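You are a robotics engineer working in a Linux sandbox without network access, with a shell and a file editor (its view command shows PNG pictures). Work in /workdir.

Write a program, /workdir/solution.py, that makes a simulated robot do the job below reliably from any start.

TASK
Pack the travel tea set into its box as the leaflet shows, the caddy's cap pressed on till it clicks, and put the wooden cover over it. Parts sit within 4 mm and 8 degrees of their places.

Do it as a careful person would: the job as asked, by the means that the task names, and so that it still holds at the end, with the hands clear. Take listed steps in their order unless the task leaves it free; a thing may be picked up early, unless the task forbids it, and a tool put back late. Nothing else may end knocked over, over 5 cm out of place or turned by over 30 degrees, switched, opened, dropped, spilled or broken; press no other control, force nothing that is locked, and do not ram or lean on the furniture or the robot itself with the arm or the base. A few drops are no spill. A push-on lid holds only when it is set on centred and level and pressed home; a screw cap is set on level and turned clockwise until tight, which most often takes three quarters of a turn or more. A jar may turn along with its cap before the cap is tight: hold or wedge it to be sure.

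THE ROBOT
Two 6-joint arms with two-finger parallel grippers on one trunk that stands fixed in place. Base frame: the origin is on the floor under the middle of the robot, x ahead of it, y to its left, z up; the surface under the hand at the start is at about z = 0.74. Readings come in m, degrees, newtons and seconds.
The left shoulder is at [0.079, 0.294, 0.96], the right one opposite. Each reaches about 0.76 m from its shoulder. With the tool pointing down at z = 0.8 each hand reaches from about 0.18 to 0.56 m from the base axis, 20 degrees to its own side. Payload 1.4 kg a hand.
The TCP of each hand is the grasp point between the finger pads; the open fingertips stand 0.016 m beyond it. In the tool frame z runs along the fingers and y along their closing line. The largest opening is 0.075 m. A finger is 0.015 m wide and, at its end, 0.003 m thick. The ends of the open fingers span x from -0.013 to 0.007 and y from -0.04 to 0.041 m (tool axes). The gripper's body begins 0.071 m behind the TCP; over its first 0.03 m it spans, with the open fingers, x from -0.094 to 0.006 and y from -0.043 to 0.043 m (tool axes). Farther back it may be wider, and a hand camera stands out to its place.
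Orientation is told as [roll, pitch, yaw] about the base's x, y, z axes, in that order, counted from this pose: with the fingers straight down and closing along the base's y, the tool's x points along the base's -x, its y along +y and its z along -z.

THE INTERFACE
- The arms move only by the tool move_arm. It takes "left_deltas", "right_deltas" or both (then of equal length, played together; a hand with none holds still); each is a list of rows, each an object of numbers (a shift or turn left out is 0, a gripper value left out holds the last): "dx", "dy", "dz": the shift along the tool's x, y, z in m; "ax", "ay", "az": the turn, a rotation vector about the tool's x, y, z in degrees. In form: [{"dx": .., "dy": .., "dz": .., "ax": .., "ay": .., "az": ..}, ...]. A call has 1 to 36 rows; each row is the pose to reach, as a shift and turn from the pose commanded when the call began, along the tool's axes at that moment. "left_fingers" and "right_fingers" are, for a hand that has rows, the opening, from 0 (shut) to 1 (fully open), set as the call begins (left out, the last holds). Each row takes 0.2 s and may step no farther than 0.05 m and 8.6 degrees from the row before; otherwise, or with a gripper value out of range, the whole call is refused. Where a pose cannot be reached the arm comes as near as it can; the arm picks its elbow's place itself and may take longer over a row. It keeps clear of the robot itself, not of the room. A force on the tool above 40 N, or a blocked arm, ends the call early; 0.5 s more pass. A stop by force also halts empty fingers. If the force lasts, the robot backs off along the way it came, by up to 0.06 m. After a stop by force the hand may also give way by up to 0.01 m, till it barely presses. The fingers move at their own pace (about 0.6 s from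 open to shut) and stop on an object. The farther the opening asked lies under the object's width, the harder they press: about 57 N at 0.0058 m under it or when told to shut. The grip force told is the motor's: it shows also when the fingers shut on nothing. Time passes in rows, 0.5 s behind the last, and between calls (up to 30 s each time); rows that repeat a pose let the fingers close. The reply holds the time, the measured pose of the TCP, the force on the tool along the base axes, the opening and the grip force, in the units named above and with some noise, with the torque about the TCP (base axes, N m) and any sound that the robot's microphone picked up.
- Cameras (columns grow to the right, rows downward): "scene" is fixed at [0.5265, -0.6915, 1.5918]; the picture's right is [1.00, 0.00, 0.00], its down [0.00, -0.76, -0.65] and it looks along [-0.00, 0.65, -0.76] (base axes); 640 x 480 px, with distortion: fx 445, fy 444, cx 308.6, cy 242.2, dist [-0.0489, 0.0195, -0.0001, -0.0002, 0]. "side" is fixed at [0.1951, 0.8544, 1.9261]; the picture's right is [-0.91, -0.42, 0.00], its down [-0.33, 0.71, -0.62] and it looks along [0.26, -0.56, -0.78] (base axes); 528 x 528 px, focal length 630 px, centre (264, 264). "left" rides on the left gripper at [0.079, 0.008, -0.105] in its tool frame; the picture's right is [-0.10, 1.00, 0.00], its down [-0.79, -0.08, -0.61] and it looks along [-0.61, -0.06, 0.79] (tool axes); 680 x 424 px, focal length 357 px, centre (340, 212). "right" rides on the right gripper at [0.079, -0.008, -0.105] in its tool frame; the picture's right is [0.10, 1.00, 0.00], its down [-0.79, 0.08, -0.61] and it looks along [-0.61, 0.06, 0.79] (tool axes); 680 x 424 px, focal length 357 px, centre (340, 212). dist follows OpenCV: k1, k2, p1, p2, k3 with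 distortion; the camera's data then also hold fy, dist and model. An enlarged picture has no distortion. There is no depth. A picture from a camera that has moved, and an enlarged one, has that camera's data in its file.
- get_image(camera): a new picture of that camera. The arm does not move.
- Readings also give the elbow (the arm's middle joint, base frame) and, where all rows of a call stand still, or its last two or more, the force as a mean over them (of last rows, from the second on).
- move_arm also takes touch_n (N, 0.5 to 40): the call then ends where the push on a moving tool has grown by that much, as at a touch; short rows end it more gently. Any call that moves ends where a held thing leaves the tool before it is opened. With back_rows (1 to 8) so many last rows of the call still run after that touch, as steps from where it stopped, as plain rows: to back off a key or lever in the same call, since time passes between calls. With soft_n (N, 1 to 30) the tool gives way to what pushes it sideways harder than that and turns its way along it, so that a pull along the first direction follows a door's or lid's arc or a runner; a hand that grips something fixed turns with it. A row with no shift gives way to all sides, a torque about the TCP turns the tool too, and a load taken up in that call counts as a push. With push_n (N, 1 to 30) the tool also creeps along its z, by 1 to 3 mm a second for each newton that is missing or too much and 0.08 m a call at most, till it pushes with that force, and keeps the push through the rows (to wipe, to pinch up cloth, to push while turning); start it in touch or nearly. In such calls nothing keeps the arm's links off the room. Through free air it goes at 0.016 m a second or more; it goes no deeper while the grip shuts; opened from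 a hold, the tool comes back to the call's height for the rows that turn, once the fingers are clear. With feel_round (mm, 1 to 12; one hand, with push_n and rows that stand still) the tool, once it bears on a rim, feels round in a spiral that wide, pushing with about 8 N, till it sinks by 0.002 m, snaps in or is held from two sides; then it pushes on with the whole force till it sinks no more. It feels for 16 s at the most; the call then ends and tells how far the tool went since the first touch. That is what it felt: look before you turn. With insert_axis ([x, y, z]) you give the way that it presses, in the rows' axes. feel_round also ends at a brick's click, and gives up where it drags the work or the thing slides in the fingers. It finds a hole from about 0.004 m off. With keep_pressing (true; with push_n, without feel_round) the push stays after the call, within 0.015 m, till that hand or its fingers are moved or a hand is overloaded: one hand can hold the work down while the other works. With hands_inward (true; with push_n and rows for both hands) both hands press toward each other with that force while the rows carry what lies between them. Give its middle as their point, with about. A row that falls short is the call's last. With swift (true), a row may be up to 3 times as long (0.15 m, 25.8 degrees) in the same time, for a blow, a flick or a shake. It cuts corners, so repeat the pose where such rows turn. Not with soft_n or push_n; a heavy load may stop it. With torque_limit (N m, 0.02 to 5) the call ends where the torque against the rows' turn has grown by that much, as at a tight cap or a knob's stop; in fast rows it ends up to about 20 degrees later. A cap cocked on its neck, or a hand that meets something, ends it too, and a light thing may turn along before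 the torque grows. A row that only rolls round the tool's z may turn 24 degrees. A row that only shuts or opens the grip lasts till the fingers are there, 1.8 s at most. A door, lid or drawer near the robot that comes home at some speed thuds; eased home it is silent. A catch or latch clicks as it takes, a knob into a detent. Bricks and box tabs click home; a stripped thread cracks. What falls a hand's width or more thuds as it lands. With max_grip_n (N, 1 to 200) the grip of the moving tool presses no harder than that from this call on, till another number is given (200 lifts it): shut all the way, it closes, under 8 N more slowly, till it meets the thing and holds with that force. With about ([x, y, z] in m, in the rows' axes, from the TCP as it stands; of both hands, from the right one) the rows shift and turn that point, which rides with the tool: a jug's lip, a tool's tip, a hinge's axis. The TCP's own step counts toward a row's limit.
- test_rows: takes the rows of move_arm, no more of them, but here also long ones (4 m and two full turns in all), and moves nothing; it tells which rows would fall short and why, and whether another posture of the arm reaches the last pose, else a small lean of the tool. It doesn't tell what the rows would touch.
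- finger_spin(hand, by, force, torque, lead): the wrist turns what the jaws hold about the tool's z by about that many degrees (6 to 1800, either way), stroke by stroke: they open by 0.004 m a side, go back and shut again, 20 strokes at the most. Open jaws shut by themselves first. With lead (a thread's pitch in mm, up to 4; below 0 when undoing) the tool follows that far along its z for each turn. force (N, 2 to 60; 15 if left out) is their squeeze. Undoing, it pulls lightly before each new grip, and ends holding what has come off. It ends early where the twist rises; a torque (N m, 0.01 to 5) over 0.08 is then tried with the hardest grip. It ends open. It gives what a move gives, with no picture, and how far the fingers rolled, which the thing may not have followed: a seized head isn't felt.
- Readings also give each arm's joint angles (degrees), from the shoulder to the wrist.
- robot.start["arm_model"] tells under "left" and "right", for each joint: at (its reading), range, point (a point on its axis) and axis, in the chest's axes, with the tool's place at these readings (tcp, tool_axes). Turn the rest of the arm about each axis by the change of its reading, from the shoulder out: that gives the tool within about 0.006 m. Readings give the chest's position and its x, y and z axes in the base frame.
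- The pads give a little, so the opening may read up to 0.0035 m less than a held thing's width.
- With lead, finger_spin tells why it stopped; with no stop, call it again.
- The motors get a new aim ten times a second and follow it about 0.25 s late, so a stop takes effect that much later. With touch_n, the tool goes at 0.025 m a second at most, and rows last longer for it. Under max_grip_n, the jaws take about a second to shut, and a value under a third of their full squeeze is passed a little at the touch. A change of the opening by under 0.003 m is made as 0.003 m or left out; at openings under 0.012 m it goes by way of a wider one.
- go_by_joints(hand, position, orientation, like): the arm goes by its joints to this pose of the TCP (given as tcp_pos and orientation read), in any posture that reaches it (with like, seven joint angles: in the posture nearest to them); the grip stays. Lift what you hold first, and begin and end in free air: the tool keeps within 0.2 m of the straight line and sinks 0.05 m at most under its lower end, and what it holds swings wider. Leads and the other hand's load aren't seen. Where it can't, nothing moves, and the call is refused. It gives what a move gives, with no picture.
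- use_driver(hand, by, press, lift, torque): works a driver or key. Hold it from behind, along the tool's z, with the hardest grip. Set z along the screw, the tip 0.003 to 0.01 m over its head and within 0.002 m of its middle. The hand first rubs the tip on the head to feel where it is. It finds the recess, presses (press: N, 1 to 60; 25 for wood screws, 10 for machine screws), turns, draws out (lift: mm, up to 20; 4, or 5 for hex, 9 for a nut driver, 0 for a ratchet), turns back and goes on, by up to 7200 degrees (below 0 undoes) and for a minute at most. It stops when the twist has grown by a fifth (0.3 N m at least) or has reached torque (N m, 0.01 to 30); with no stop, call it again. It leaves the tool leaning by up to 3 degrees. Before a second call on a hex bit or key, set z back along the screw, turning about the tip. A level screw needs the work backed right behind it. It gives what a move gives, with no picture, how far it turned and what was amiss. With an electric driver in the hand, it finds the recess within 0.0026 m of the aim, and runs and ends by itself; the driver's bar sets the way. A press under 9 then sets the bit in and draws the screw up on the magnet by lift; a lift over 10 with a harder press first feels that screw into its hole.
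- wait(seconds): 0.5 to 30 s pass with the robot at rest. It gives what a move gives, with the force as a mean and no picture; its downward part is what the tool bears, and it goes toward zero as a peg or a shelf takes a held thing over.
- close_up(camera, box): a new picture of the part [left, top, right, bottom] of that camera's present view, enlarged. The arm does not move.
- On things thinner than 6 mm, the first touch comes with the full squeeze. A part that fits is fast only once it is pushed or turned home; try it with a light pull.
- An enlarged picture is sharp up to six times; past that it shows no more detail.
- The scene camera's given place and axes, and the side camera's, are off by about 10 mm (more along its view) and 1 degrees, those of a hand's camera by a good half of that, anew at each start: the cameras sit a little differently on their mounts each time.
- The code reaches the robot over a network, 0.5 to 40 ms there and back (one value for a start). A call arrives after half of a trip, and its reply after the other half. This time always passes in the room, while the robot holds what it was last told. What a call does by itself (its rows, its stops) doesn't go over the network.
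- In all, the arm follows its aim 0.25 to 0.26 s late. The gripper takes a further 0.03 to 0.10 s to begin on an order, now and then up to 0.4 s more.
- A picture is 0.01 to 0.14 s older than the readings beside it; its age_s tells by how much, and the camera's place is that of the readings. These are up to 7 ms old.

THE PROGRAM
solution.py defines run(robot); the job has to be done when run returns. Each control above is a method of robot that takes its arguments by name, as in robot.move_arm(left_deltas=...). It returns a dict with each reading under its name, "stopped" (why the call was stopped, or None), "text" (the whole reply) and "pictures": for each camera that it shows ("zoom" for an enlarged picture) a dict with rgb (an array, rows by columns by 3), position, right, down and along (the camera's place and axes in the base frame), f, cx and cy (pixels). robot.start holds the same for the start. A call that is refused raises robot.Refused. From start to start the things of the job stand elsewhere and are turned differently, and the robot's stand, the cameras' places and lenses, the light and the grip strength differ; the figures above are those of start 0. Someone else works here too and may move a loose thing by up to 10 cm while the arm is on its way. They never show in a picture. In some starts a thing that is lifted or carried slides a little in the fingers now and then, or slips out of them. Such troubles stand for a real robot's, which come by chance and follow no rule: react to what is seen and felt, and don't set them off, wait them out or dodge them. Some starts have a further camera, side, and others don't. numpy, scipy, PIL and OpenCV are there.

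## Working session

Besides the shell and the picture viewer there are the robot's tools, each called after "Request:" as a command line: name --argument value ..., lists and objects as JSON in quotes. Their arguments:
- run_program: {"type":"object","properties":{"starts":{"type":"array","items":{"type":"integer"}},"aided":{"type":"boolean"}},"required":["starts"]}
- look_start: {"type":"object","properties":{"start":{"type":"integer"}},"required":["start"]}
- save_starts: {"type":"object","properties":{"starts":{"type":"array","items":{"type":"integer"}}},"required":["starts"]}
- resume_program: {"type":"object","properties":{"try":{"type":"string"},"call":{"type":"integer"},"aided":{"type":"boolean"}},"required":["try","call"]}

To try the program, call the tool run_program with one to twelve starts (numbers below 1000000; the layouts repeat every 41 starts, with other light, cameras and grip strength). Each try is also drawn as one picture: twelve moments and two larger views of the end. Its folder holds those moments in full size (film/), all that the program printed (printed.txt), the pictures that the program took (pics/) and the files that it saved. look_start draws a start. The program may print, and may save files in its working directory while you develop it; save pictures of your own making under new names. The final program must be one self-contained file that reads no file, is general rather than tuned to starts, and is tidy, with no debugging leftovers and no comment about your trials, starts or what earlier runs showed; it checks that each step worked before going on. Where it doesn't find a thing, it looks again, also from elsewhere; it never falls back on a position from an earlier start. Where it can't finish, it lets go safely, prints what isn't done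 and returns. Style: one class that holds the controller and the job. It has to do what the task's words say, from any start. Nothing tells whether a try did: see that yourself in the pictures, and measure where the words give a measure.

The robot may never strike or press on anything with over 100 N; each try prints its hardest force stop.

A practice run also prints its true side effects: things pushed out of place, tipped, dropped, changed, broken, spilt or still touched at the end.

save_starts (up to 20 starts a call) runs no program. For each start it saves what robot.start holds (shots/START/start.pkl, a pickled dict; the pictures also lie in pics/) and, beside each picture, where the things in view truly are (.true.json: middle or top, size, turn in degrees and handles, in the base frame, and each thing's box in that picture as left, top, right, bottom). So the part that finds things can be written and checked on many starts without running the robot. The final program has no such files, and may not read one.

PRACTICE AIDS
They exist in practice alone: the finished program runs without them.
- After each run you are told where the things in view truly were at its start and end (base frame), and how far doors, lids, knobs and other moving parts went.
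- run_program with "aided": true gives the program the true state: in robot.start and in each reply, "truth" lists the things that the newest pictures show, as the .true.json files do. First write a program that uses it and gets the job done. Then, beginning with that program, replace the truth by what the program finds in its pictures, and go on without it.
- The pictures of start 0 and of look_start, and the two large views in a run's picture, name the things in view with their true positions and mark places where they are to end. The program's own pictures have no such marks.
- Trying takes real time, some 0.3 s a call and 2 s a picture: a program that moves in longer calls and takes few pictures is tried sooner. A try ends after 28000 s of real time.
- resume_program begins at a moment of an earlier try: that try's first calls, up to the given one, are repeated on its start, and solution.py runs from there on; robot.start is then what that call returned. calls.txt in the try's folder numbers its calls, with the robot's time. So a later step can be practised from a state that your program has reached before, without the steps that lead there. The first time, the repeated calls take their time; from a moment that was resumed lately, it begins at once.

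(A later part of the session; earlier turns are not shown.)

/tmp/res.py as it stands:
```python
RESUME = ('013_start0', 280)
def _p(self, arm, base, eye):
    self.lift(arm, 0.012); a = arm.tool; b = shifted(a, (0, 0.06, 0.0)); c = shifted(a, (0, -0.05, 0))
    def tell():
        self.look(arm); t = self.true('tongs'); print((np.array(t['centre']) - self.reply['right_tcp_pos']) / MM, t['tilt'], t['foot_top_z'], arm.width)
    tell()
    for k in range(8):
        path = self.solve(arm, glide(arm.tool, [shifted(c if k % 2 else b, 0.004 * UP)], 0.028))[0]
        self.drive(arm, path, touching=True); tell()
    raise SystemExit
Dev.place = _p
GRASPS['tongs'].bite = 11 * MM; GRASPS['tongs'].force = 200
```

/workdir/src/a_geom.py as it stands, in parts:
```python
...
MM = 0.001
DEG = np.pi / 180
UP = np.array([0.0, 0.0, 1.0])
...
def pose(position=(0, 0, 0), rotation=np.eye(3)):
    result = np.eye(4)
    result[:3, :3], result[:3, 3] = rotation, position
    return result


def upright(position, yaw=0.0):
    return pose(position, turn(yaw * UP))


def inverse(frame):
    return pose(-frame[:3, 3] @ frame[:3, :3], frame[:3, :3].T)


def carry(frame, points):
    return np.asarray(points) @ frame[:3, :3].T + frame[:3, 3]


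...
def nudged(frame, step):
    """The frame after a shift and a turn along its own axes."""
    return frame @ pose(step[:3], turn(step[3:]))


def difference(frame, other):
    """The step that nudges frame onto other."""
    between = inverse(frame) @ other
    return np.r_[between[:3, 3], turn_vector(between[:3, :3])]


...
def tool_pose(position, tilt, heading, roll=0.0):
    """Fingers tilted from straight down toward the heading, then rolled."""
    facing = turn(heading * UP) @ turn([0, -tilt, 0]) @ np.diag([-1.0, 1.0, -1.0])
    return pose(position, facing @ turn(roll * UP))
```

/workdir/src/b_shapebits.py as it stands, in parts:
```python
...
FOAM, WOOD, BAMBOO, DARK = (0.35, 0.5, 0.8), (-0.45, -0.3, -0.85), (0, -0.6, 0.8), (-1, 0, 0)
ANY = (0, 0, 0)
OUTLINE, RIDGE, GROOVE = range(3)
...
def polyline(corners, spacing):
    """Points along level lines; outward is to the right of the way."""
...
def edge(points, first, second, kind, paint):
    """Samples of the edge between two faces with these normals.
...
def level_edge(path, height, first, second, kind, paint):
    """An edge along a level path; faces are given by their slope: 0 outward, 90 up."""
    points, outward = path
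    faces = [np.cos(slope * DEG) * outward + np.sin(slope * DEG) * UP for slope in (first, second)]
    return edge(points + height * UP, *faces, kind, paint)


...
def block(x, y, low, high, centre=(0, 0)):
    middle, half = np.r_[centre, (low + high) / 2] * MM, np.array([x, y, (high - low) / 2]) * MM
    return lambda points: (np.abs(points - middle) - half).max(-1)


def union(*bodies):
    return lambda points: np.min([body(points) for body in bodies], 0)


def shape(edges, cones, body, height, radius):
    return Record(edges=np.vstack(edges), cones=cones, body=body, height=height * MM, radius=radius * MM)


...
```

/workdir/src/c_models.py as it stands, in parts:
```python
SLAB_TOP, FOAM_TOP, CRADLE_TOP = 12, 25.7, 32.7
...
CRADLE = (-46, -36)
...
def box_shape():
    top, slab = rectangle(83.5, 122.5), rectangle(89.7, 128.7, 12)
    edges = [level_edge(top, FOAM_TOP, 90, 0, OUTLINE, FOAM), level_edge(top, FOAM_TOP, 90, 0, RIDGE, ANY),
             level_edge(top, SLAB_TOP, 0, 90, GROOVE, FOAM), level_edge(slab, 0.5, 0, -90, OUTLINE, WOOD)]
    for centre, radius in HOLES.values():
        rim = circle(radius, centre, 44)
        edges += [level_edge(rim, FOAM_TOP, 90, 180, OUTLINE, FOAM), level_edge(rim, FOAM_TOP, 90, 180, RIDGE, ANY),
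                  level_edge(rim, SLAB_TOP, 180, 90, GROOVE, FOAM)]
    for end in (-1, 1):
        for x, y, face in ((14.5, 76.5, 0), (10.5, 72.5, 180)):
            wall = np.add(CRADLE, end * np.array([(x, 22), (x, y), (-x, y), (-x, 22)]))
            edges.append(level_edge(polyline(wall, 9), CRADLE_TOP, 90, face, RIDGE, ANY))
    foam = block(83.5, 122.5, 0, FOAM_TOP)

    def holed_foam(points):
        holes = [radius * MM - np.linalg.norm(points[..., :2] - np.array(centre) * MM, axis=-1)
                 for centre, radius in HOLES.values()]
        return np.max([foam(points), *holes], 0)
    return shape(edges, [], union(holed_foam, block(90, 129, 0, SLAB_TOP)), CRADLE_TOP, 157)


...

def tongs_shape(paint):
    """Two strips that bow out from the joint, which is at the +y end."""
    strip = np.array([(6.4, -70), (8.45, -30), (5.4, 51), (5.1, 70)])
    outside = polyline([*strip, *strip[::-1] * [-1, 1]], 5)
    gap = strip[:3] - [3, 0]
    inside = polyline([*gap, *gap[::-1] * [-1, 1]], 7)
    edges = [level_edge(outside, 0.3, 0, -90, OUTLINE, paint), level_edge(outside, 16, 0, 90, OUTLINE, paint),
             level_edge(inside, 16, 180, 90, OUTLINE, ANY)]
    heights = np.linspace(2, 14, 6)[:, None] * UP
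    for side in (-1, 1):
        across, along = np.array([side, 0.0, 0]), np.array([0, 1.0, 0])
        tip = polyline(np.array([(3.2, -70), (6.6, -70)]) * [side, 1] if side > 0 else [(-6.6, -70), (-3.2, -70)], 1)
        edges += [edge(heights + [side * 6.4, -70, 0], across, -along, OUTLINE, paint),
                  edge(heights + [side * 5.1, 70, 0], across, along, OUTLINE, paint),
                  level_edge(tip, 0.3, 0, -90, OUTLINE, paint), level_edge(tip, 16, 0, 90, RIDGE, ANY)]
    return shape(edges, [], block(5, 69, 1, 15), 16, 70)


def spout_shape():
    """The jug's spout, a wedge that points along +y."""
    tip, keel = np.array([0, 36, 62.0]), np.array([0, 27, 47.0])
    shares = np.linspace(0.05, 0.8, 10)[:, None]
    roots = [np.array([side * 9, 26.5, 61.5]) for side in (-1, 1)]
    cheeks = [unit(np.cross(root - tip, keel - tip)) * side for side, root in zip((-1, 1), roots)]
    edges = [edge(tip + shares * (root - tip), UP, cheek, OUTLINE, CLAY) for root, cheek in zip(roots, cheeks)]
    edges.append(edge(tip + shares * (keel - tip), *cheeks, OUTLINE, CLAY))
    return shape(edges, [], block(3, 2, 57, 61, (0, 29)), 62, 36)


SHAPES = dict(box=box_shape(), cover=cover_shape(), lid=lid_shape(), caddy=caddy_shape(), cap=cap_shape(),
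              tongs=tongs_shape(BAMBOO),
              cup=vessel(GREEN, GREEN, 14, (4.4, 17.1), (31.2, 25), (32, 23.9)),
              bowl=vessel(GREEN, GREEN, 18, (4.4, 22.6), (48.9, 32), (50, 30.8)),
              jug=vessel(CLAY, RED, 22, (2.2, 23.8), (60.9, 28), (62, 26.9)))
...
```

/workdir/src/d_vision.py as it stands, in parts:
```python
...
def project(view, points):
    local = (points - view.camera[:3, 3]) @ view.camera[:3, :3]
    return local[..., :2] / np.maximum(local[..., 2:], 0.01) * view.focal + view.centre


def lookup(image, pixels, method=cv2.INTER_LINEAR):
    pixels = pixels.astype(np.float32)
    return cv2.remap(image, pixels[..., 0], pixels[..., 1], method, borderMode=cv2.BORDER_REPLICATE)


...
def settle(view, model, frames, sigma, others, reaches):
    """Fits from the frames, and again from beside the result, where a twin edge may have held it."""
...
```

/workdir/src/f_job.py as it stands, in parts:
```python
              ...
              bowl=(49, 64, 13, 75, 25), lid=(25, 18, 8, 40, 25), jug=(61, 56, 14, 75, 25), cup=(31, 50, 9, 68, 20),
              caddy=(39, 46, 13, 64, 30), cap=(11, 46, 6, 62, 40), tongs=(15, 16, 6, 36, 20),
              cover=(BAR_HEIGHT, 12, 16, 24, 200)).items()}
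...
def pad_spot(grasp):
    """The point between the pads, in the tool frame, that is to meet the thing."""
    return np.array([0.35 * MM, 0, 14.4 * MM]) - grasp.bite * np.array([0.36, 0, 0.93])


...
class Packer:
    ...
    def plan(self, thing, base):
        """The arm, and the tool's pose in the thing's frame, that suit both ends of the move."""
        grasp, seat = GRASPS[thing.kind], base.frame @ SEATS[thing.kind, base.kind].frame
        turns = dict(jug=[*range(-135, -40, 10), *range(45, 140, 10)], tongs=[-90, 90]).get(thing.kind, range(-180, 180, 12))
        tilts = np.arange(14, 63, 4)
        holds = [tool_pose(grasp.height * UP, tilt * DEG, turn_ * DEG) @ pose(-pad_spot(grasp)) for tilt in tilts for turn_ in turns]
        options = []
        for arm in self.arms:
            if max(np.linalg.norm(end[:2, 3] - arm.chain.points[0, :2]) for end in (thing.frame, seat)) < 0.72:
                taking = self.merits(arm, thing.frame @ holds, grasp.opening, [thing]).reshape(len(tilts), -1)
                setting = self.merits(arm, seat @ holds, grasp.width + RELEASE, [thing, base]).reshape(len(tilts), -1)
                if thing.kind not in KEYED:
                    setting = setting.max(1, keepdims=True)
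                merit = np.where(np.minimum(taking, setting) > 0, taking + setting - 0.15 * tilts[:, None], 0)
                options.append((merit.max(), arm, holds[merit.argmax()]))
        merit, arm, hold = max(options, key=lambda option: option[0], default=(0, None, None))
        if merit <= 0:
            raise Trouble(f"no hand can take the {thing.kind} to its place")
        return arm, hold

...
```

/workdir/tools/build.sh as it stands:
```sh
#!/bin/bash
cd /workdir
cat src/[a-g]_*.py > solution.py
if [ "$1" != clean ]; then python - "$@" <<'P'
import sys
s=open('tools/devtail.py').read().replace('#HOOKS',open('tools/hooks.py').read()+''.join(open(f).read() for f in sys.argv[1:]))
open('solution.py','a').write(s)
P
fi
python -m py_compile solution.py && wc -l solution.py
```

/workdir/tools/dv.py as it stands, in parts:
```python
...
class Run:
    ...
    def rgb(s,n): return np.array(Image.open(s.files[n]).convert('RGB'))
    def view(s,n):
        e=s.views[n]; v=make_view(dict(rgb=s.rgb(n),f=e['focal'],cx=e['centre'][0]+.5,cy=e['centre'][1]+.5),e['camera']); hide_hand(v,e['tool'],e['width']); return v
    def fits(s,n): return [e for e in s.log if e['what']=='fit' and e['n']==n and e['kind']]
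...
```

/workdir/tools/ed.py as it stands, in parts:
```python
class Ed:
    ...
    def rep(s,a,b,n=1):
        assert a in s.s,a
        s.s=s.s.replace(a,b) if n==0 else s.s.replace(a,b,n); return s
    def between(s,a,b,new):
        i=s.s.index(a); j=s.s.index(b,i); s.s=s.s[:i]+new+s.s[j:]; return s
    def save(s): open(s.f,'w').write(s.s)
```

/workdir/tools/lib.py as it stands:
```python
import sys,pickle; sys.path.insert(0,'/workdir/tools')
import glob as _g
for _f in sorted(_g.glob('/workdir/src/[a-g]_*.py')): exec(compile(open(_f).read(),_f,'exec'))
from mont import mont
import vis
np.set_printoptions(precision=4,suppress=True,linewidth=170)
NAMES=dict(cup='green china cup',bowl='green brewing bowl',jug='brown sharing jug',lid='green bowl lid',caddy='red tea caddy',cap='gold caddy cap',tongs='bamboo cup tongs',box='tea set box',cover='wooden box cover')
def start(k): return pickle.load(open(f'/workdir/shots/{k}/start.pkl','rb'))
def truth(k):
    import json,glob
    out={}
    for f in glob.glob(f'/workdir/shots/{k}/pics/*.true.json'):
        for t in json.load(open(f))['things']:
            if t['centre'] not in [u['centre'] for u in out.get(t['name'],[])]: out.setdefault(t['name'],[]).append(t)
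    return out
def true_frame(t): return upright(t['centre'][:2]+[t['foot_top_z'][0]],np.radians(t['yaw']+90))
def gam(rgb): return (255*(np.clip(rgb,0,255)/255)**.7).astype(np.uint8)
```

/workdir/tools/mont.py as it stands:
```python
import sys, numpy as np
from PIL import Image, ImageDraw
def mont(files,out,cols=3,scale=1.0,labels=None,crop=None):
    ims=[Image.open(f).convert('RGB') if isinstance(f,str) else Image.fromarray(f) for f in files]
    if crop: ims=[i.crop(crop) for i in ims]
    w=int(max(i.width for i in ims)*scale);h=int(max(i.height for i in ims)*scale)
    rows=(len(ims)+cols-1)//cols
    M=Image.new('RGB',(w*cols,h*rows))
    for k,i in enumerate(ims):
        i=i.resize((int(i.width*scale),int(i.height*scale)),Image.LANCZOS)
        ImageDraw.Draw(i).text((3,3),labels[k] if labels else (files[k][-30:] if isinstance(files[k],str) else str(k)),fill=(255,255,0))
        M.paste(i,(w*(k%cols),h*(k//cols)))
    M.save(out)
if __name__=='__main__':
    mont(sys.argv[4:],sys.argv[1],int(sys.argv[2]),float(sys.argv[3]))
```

```bash
cd /workdir/tools; python - <<'E'
from dv import *
R=Run('017_start0')
print(list(R.views))
ns=list(R.views)[:4]
mont([gam(R.rgb(n)) for n in ns],'/workdir/view/m.png',2,1.3,[str(n) for n in ns],None)
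E
```

```text
[282, 284, 288, 290, 292, 294, 296, 298, 300, 302, 304, 306]
```

View /workdir/view/m.png

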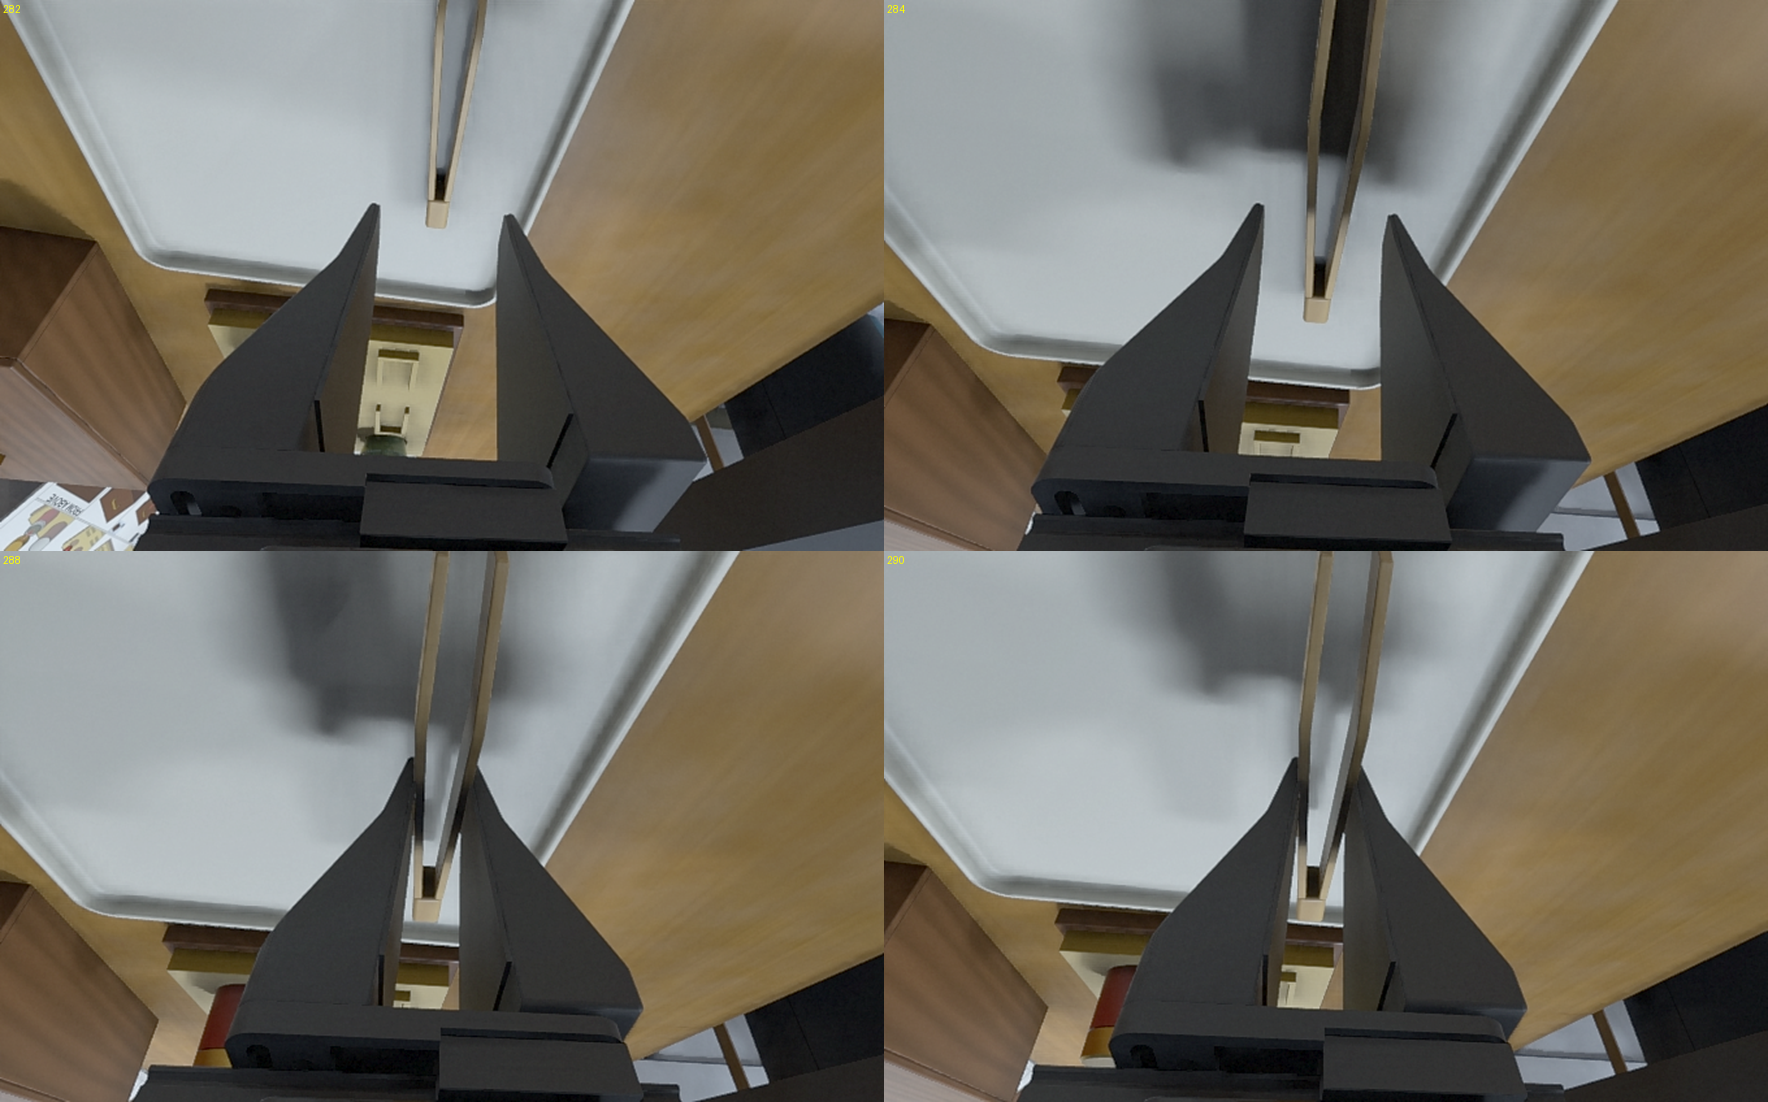

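```bash
cd /workdir/tools; python - <<'E'
from dv import *
ims=[]
def rect(R,n,frame,z,res=0.1):
    v=R.view(n); xs=np.arange(-14,14,res); ys=np.arange(-80,80,res)
    P=np.stack(np.meshgrid(ys,xs),-1); P=np.dstack([P[...,1],P[...,0],np.full(P.shape[:2],z)])*MM
    im=lookup(gam(R.rgb(n)),project(v,carry(frame,P)),cv2.INTER_CUBIC).copy()
    for y in range(-70,71,10): cv2.line(im,(int((y+80)/res),0),(int((y+80)/res),25),(255,0,0),1); cv2.putText(im,str(y),(int((y+80)/res)+2,22),0,.45,(255,0,0),1)
    for x in range(-10,11,2): cv2.line(im,(0,int((x+14)/res)),(25,int((x+14)/res)),(255,0,0),1)
    return im
for name in ['012_start0','012_start2','010_start4','010_start6']:
    R=Run(name)
    for n,e in R.views.items():
        fs=[f for f in R.fits(n) if f['kind']=='tongs']
        if fs and e['zoom']:
            f=max(fs,key=lambda f:f['match']['quality']); print(name,n,f['match']['quality'],carry(inverse(f['match']['frame']),e['camera'][:3,3])/MM)
            if f['match']['quality']>.6: ims.append(rect(R,n,f['match']['frame'],16))
Image.fromarray(np.vstack(ims)).save('/workdir/view/m.png')
E
```

```text
012_start0 39 0.9204545454545454 [-124.6312   19.7878  331.7143]
012_start2 37 0.9772727272727273 [-144.997    39.9938  318.9145]
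```

View /workdir/view/m.png

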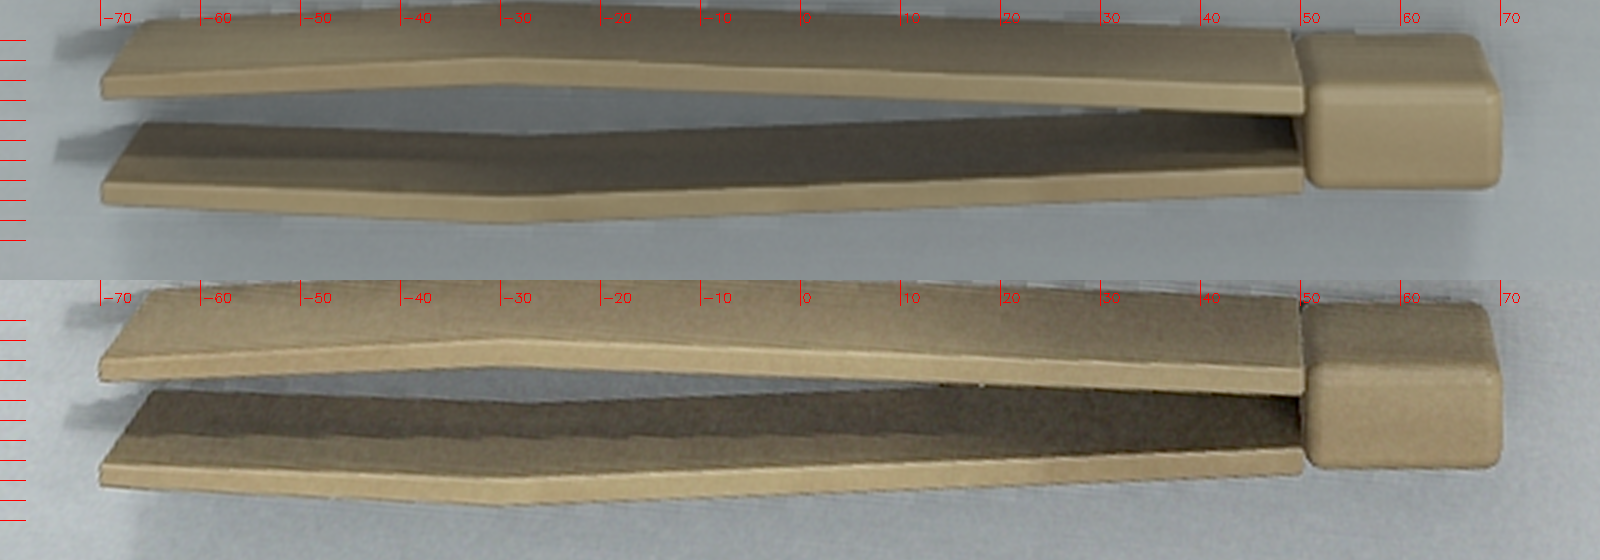

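```bash
cd /workdir; cp -r src /tmp/src_bak1; PYTHONPATH=tools python - <<'E'
from ed import Ed
e=Ed('src/c_models.py')
e.between('def tongs_shape(paint):','def spout_shape():','''def tongs_shape():
    """Two strips that bow out from the joint, which is at the +y end."""
    outer, inner = np.array([(6.5, -70), (8.35, -29), (5.2, 50), (5, 69)]), np.array([(2.6, 50), (5.9, -29), (4.1, -70)])
    sides = [polyline(line, 6) for strip in (outer, inner) for line in (strip, strip[::-1] * [-1, 1])]
    ends = [polyline(line, 0.8) for line in ([(4, 69.6), (-4, 69.6)], [(-2, 50.3), (2, 50.3)],
                                             [(4.4, -70), (6.2, -70)], [(-6.2, -70), (-4.4, -70)])]
    edges = []
    for path in sides + ends:
        edges += [level_edge(path, 0.2, 0, -90, OUTLINE, BAMBOO), level_edge(path, 16, 0, 90, OUTLINE, BAMBOO),
                  level_edge(path, 16, 0, 90, RIDGE, ANY)]
    heights = np.linspace(2, 14, 6)[:, None] * UP
    for x, y in ((6.5, -70), (-6.5, -70), (4.8, 69.8), (-4.8, 69.8)):
        edges.append(edge(heights + [x, y, 0], np.sign([x, 0, 0]), np.sign([0, y, 0]), OUTLINE, BAMBOO))

    def body(points):
        middle = np.interp(points[..., 1], [-0.07, -0.029, 0.05], [5.3 * MM, 7.1 * MM, 3.9 * MM])
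        return np.maximum(block(9, 70, 0, 16)(points), np.abs(np.abs(points[..., 0]) - middle) - 1.2 * MM)
    return shape(edges, [], union(body, block(5, 10, 0, 16, (0, 60))), 16, 70)


''').rep('tongs=tongs_shape(BAMBOO)','tongs=tongs_shape()').save()
E
cat tools/ed.py tools/lib.py; tools/build.sh; cd tools; python - <<'E'
from dv import *
for name in ['017_start0','016_start0','015_start0']:
    R=Run(name); print(name)
    for n,e in R.views.items():
        fs=[f for f in R.fits(n) if f['kind']=='tongs']
        if not fs: continue
        f=fs[0]; v=R.view(n); others=[(SHAPES[a],b) for a,b in f['others'] if a]
        out=[]
        for d in (-5,0,5):
            m=settle(v,SHAPES['tongs'],[nudged(f['start'],np.array([0,d*MM,0,0,0,0]))],f['sigma'],others,f['reaches'])
            out.append(f"{(difference(f['start'],m.frame)/U).round(1)} q{m.quality:.2f} n{m.count}")
        old=max(fs,key=lambda f:f['match']['quality'])['match']
        print(n,e['load'],'old',(difference(f['start'],old['frame'])/U).round(1),f"{old['quality']:.2f}",*out,sep=' | ')
E
```

```text
class Ed:
    def __init__(s,f): s.f='/workdir/'+f; s.s=open(s.f).read()
    def rep(s,a,b,n=1):
        assert a in s.s,a
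        s.s=s.s.replace(a,b) if n==0 else s.s.replace(a,b,n); return s
    def between(s,a,b,new):
        i=s.s.index(a); j=s.s.index(b,i); s.s=s.s[:i]+new+s.s[j:]; return s
    def save(s): open(s.f,'w').write(s.s)
import sys,pickle; sys.path.insert(0,'/workdir/tools')
import glob as _g
for _f in sorted(_g.glob('/workdir/src/[a-g]_*.py')): exec(compile(open(_f).read(),_f,'exec'))
from mont import mont
import vis
np.set_printoptions(precision=4,suppress=True,linewidth=170)
NAMES=dict(cup='green china cup',bowl='green brewing bowl',jug='brown sharing jug',lid='green bowl lid',caddy='red tea caddy',cap='gold caddy cap',tongs='bamboo cup tongs',box='tea set box',cover='wooden box cover')
def start(k): return pickle.load(open(f'/workdir/shots/{k}/start.pkl','rb'))
def truth(k):
    import json,glob
    out={}
    for f in glob.glob(f'/workdir/shots/{k}/pics/*.true.json'):
        for t in json.load(open(f))['things']:
            if t['centre'] not in [u['centre'] for u in out.get(t['name'],[])]: out.setdefault(t['name'],[]).append(t)
    return out
def true_frame(t): return upright(t['centre'][:2]+[t['foot_top_z'][0]],np.radians(t['yaw']+90))
def gam(rgb): return (255*(np.clip(rgb,0,255)/255)**.7).astype(np.uint8)
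1473 solution.py
017_start0
282 | None | old | [-0.4 -1.4 -0.1 -0.  -0.3 -0.3] | 0.85 | [-0.1  0.8 -1.  -0.7 -0.9 -0.2] q0.92 n95 | [-0.1  1.4 -1.5 -0.8 -1.  -0.2] q0.91 n95 | [-0.1  2.1 -2.1 -0.9 -1.1 -0.3] q0.90 n94
284 | None | old | [ 0.1  0.2 -0.3 -0.3  0.2  0.2] | 0.97 | [ 0.1  2.1 -1.  -0.5 -0.7  0.3] q0.84 n101 | [ 0.1  3.4 -1.9 -0.4 -1.2  0.2] q0.86 n106 | [ 0.1  3.8 -2.2 -0.4 -1.2  0.2] q0.86 n107
288 | tongs | old | [ 0.1  0.6 -0.4  0.5 -0.2  0.1] | 0.95 | [ 0.1  3.9 -2.2  0.8 -1.6  0. ] q0.88 n98 | [-0.   4.7 -2.4  0.6 -1.4  0.1] q0.88 n99 | [ 0.   4.9 -2.6  0.7 -1.5  0. ] q0.90 n100
016_start0
282 | None | old | [-0.5 -1.3 -0.3  0.1 -0.2 -0.3] | 0.85 | [-0.2  0.7 -1.1 -0.6 -0.7 -0.2] q0.89 n89 | [-0.2  1.  -1.3 -0.7 -0.7 -0.2] q0.92 n93 | [-0.2  1.4 -1.5 -0.9 -0.4 -0.2] q0.93 n95
284 | None | old | [ 0.1  0.3 -0.2 -0.3  0.3  0.1] | 1.00 | [ 0.2  3.2 -1.5 -0.6 -1.1  0.1] q0.87 n106 | [ 0.2  3.4 -1.6 -0.5 -1.2  0.1] q0.87 n110 | [ 0.2  4.2 -2.  -0.6 -1.2  0.1] q0.88 n111
288 | tongs | old | [-0.   1.3 -0.   1.3  0.3  0.3] | 0.98 | [-0.1  0.3 -1.3  3.4 -0.3  0.1] q0.94 n100 | [-0.1  1.1 -1.6  3.2 -0.4  0.1] q0.92 n98 | [-0.1  1.6 -1.9  3.2 -0.5  0.1] q0.92 n98
015_start0
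282 | None | old | [-0.6 -1.4 -0.4  0.1 -0.2 -0.3] | 0.92 | [-0.3  0.4 -0.7 -0.8 -0.7 -0.2] q0.89 n89 | [-0.2  0.2 -0.4 -0.8 -0.4 -0.2] q0.89 n89 | [-0.3  1.8 -2.  -0.8 -0.9 -0.3] q0.87 n89
284 | None | old | [ 0.2  0.2 -0.1 -0.2  0.6  0.1] | 0.98 | [ 0.3  3.9 -1.7 -0.6 -1.   0.1] q0.87 n106 | [ 0.3  4.2 -1.9 -0.6 -1.   0.1] q0.87 n107 | [ 0.2  4.4 -2.  -0.6 -0.8  0.1] q0.88 n108
288 | tongs | old | [-0.   0.8  0.3  1.3  1.   0.1] | 0.97 | [-0.1  0.9 -2.2  4.  -0.4 -0.1] q0.94 n96 | [-0.2  1.5 -2.4  3.8 -0.3 -0.1] q0.94 n95 | [-0.2  2.4 -2.6  3.5 -0.6 -0.1] q0.91 n94
```

```bash
cd /workdir; PYTHONPATH=tools python - <<'E'
from ed import Ed
e=Ed('src/f_job.py')
e.rep('tongs=(15, 16, 6, 36, 20)','tongs=(15, 16, 11, 36, 200)')
e.rep('''        holds = [tool_pose(grasp.height * UP, tilt * DEG, turn_ * DEG) @ pose(-pad_spot(grasp)) for tilt in tilts for turn_ in turns]
''','''        # The tongs are taken a little off their middle, so that the camera sees both their ends.
        spot = (-0.01 * (thing.kind == "tongs"), 0, grasp.height)
        holds = [upright((0, 0, 0), heading * DEG) @ tool_pose(spot, tilt * DEG, 0) @ pose(-pad_spot(grasp))
                 for tilt in tilts for heading in turns]
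''').save()
e=Ed('src/c_models.py')
e.rep('''    return shape(edges, [], union(holed_foam, block(90, 129, 0, SLAB_TOP)), CRADLE_TOP, 157)''','''    return shape(edges, [], union(holed_foam, cradle, block(90, 129, 0, SLAB_TOP)), CRADLE_TOP, 157)''')
e.rep('''    foam = block(83.5, 122.5, 0, FOAM_TOP)
''','''    foam = block(83.5, 122.5, 0, FOAM_TOP)
    walls, slot, gap = (block(x, y, 0, top, CRADLE) for x, y, top in ((14.5, 76.5, CRADLE_TOP), (10.5, 72.5, 99), (99, 22, 99)))

    def cradle(points):
        return np.max([walls(points), -slot(points), -gap(points)], 0)
''').save()
E
echo "RESUME = ('013_start0', 280)" > /tmp/res.py; tools/build.sh /tmp/res.py
```

```text
1481 solution.py
```

Request:
resume_program --try "013_start0" --call 280 --aided true

```text
start 0: the program crashed; ended at 638 s after 78 calls; force stops 0; side effects: set tongs is still touched; picture: runs/018_start0/film.png
truly, at the start (base frame, m): tea set box middle [0.509, -0.011, 0.756], turned -88.0 degrees; green brewing bowl middle [0.556, -0.405, 0.769], turned 0.0 degrees; green bowl lid middle [0.552, 0.3, 0.758], turned 7.0 degrees; brown sharing jug middle [0.537, 0.391, 0.775], turned -83.0 degrees; green china cup middle [0.559, 0.209, 0.76], turned 7.0 degrees; green china cup middle [0.448, 0.379, 0.76], turned 7.0 degrees; green china cup middle [0.457, 0.289, 0.76], turned 7.0 degrees; green china cup middle [0.469, 0.2, 0.76], turned 7.0 degrees; red tea caddy middle [0.55, -0.223, 0.774], turned 0.0 degrees; bamboo cup tongs middle [0.465, -0.315, 0.752], turned -86.0 degrees; wooden box cover middle [0.757, -0.048, 0.801], turned -93.0 degrees; gold caddy cap middle [0.552, -0.31, 0.752], turned 0.0 degrees; cream tea tray middle [0.516, 0.296, 0.747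], turned -83.0 degrees; cream tea tray middle [0.52, -0.315, 0.747], turned -90.0 degrees; striped towel middle [0.534, -0.581, 0.755], its own corners [[0.664, -0.546, 0.741], [0.413, -0.479, 0.741], [0.416, -0.686, 0.741], [0.668, -0.673, 0.744]], 34% lying open
truly, at the end (base frame, m): tea set box middle [0.509, -0.011, 0.756], turned -88.0 degrees; green brewing bowl middle [0.543, 0.07, 0.777], turned 52.0 degrees; green bowl lid middle [0.545, 0.069, 0.81], turned -15.0 degrees; brown sharing jug middle [0.547, -0.01, 0.783], turned -87.0 degrees; green china cup middle [0.463, 0.068, 0.778], turned -13.0 degrees; green china cup middle [0.464, 0.069, 0.798], turned -38.0 degrees; green china cup middle [0.463, 0.069, 0.788], turned -18.0 degrees; green china cup middle [0.463, 0.069, 0.768], turned 2.0 degrees; red tea caddy middle [0.553, -0.092, 0.782], turned 7.0 degrees; bamboo cup tongs middle [0.465, -0.051, 0.804], turned -88.0 degrees; wooden box cover middle [0.757, -0.048, 0.801], turned -93.0 degrees; gold caddy cap middle [0.553, -0.092, 0.811], turned 19.0 degrees; cream tea tray middle [0.525, -0.314, 0.747], turned -90.0 degrees; cream tea tray middle [0.516, 0.296, 0.747], turned -83.0 degrees; green t-shirt middle [0.573, 0.618, 0.746], its own corners (two of the hem, then the upper outer ends) [[0.731, 0.667, 0.749], [0.73, 0.574, 0.75], [0.628, 0.52, 0.75], [0.628, 0.717, 0.737]], the middle of its top edge [0.756, 0.621, 0.742], 27% lying open
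[280] step tongs
[288] picked tongs right tilt 14 w 14.8 calls 8 [-0.1 -1.   0.7 -0.2 -0.5  0. ]
[290] placed calls 2
Trying again, as the tongs can't be made out in the fingers.
[297] step tongs
[305] picked tongs right tilt 14 w 14.8 calls 8 [-0.1  0.8  0.8 -0.  -0.6  0.6]
[307] placed calls 2
Trying again, as the tongs can't be made out in the fingers.
[314] step tongs
[322] picked tongs right tilt 14 w 15.2 calls 8 [ 0.4 -0.5  1.2 -0.3 -0.9 -1.1]
[324] placed calls 2
Trying again, as the tongs can't be made out in the fingers.
[331] step tongs
[339] picked tongs right tilt 14 w 15.2 calls 8 [ 0.2  0.8 -0.1  0.9 -0.7 -1.3]
[341] placed calls 2
Trying again, as the tongs can't be made out in the fingers.
[348] step tongs
[356] picked tongs right tilt 14 w 15.2 calls 8 [-0.1  0.3  1.2  0.4 -0.2 -0. ]
[358] placed calls 2
real 224 cpu 24 sim 638.5 calls 358
Traceback (most recent call last):
  File "solution.py", line 1476, in run
    try: p.run()
         ~~~~~^^
  File "solution.py", line 1379, in run
    self.work()
    ~~~~~~~~~^^
  File "solution.py", line 1373, in work
    self.persist(self.advance, 5, self.recover)
    ~~~~~~~~~~~~^^^^^^^^^^^^^^^^^^^^^^^^^^^^^^^
  File "solution.py", line 1365, in persist
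    return step()
  File "solution.py", line 1414, in advance
    super().advance()
    ~~~~~~~~~~~~~~~^^
  File "solution.py", line 1345, in advance
    self.pack(kind, base)
    ~~~~~~~~~^^^^^^^^^^^^
  File "solution.py", line 1306, in pack
    self.deliver(arm, base, arm)
    ~~~~~~~~~~~~^^^^^^^^^^^^^^^^
  File "solution.py", line 1202, in deliver
    self.place(arm, base, eye)
    ~~~~~~~~~~^^^^^^^^^^^^^^^^
  File "solution.py", line 1454, in _place
    try: Packer.place(self, arm, base, eye)
         ~~~~~~~~~~~~^^^^^^^^^^^^^^^^^^^^^^
  File "solution.py", line 1217, in place
    self.see_load(arm, view)
    ~~~~~~~~~~~~~^^^^^^^^^^^
  File "solution.py", line 1177, in see_load
    raise Trouble(f"the {thing.kind} can't be made out in the fingers")
<run_path>.Trouble: the tongs can't be made out in the fingers
```

```bash
cd /workdir/tools; python dv.py 018 288 290 305 307
```

```text
(no output)
```

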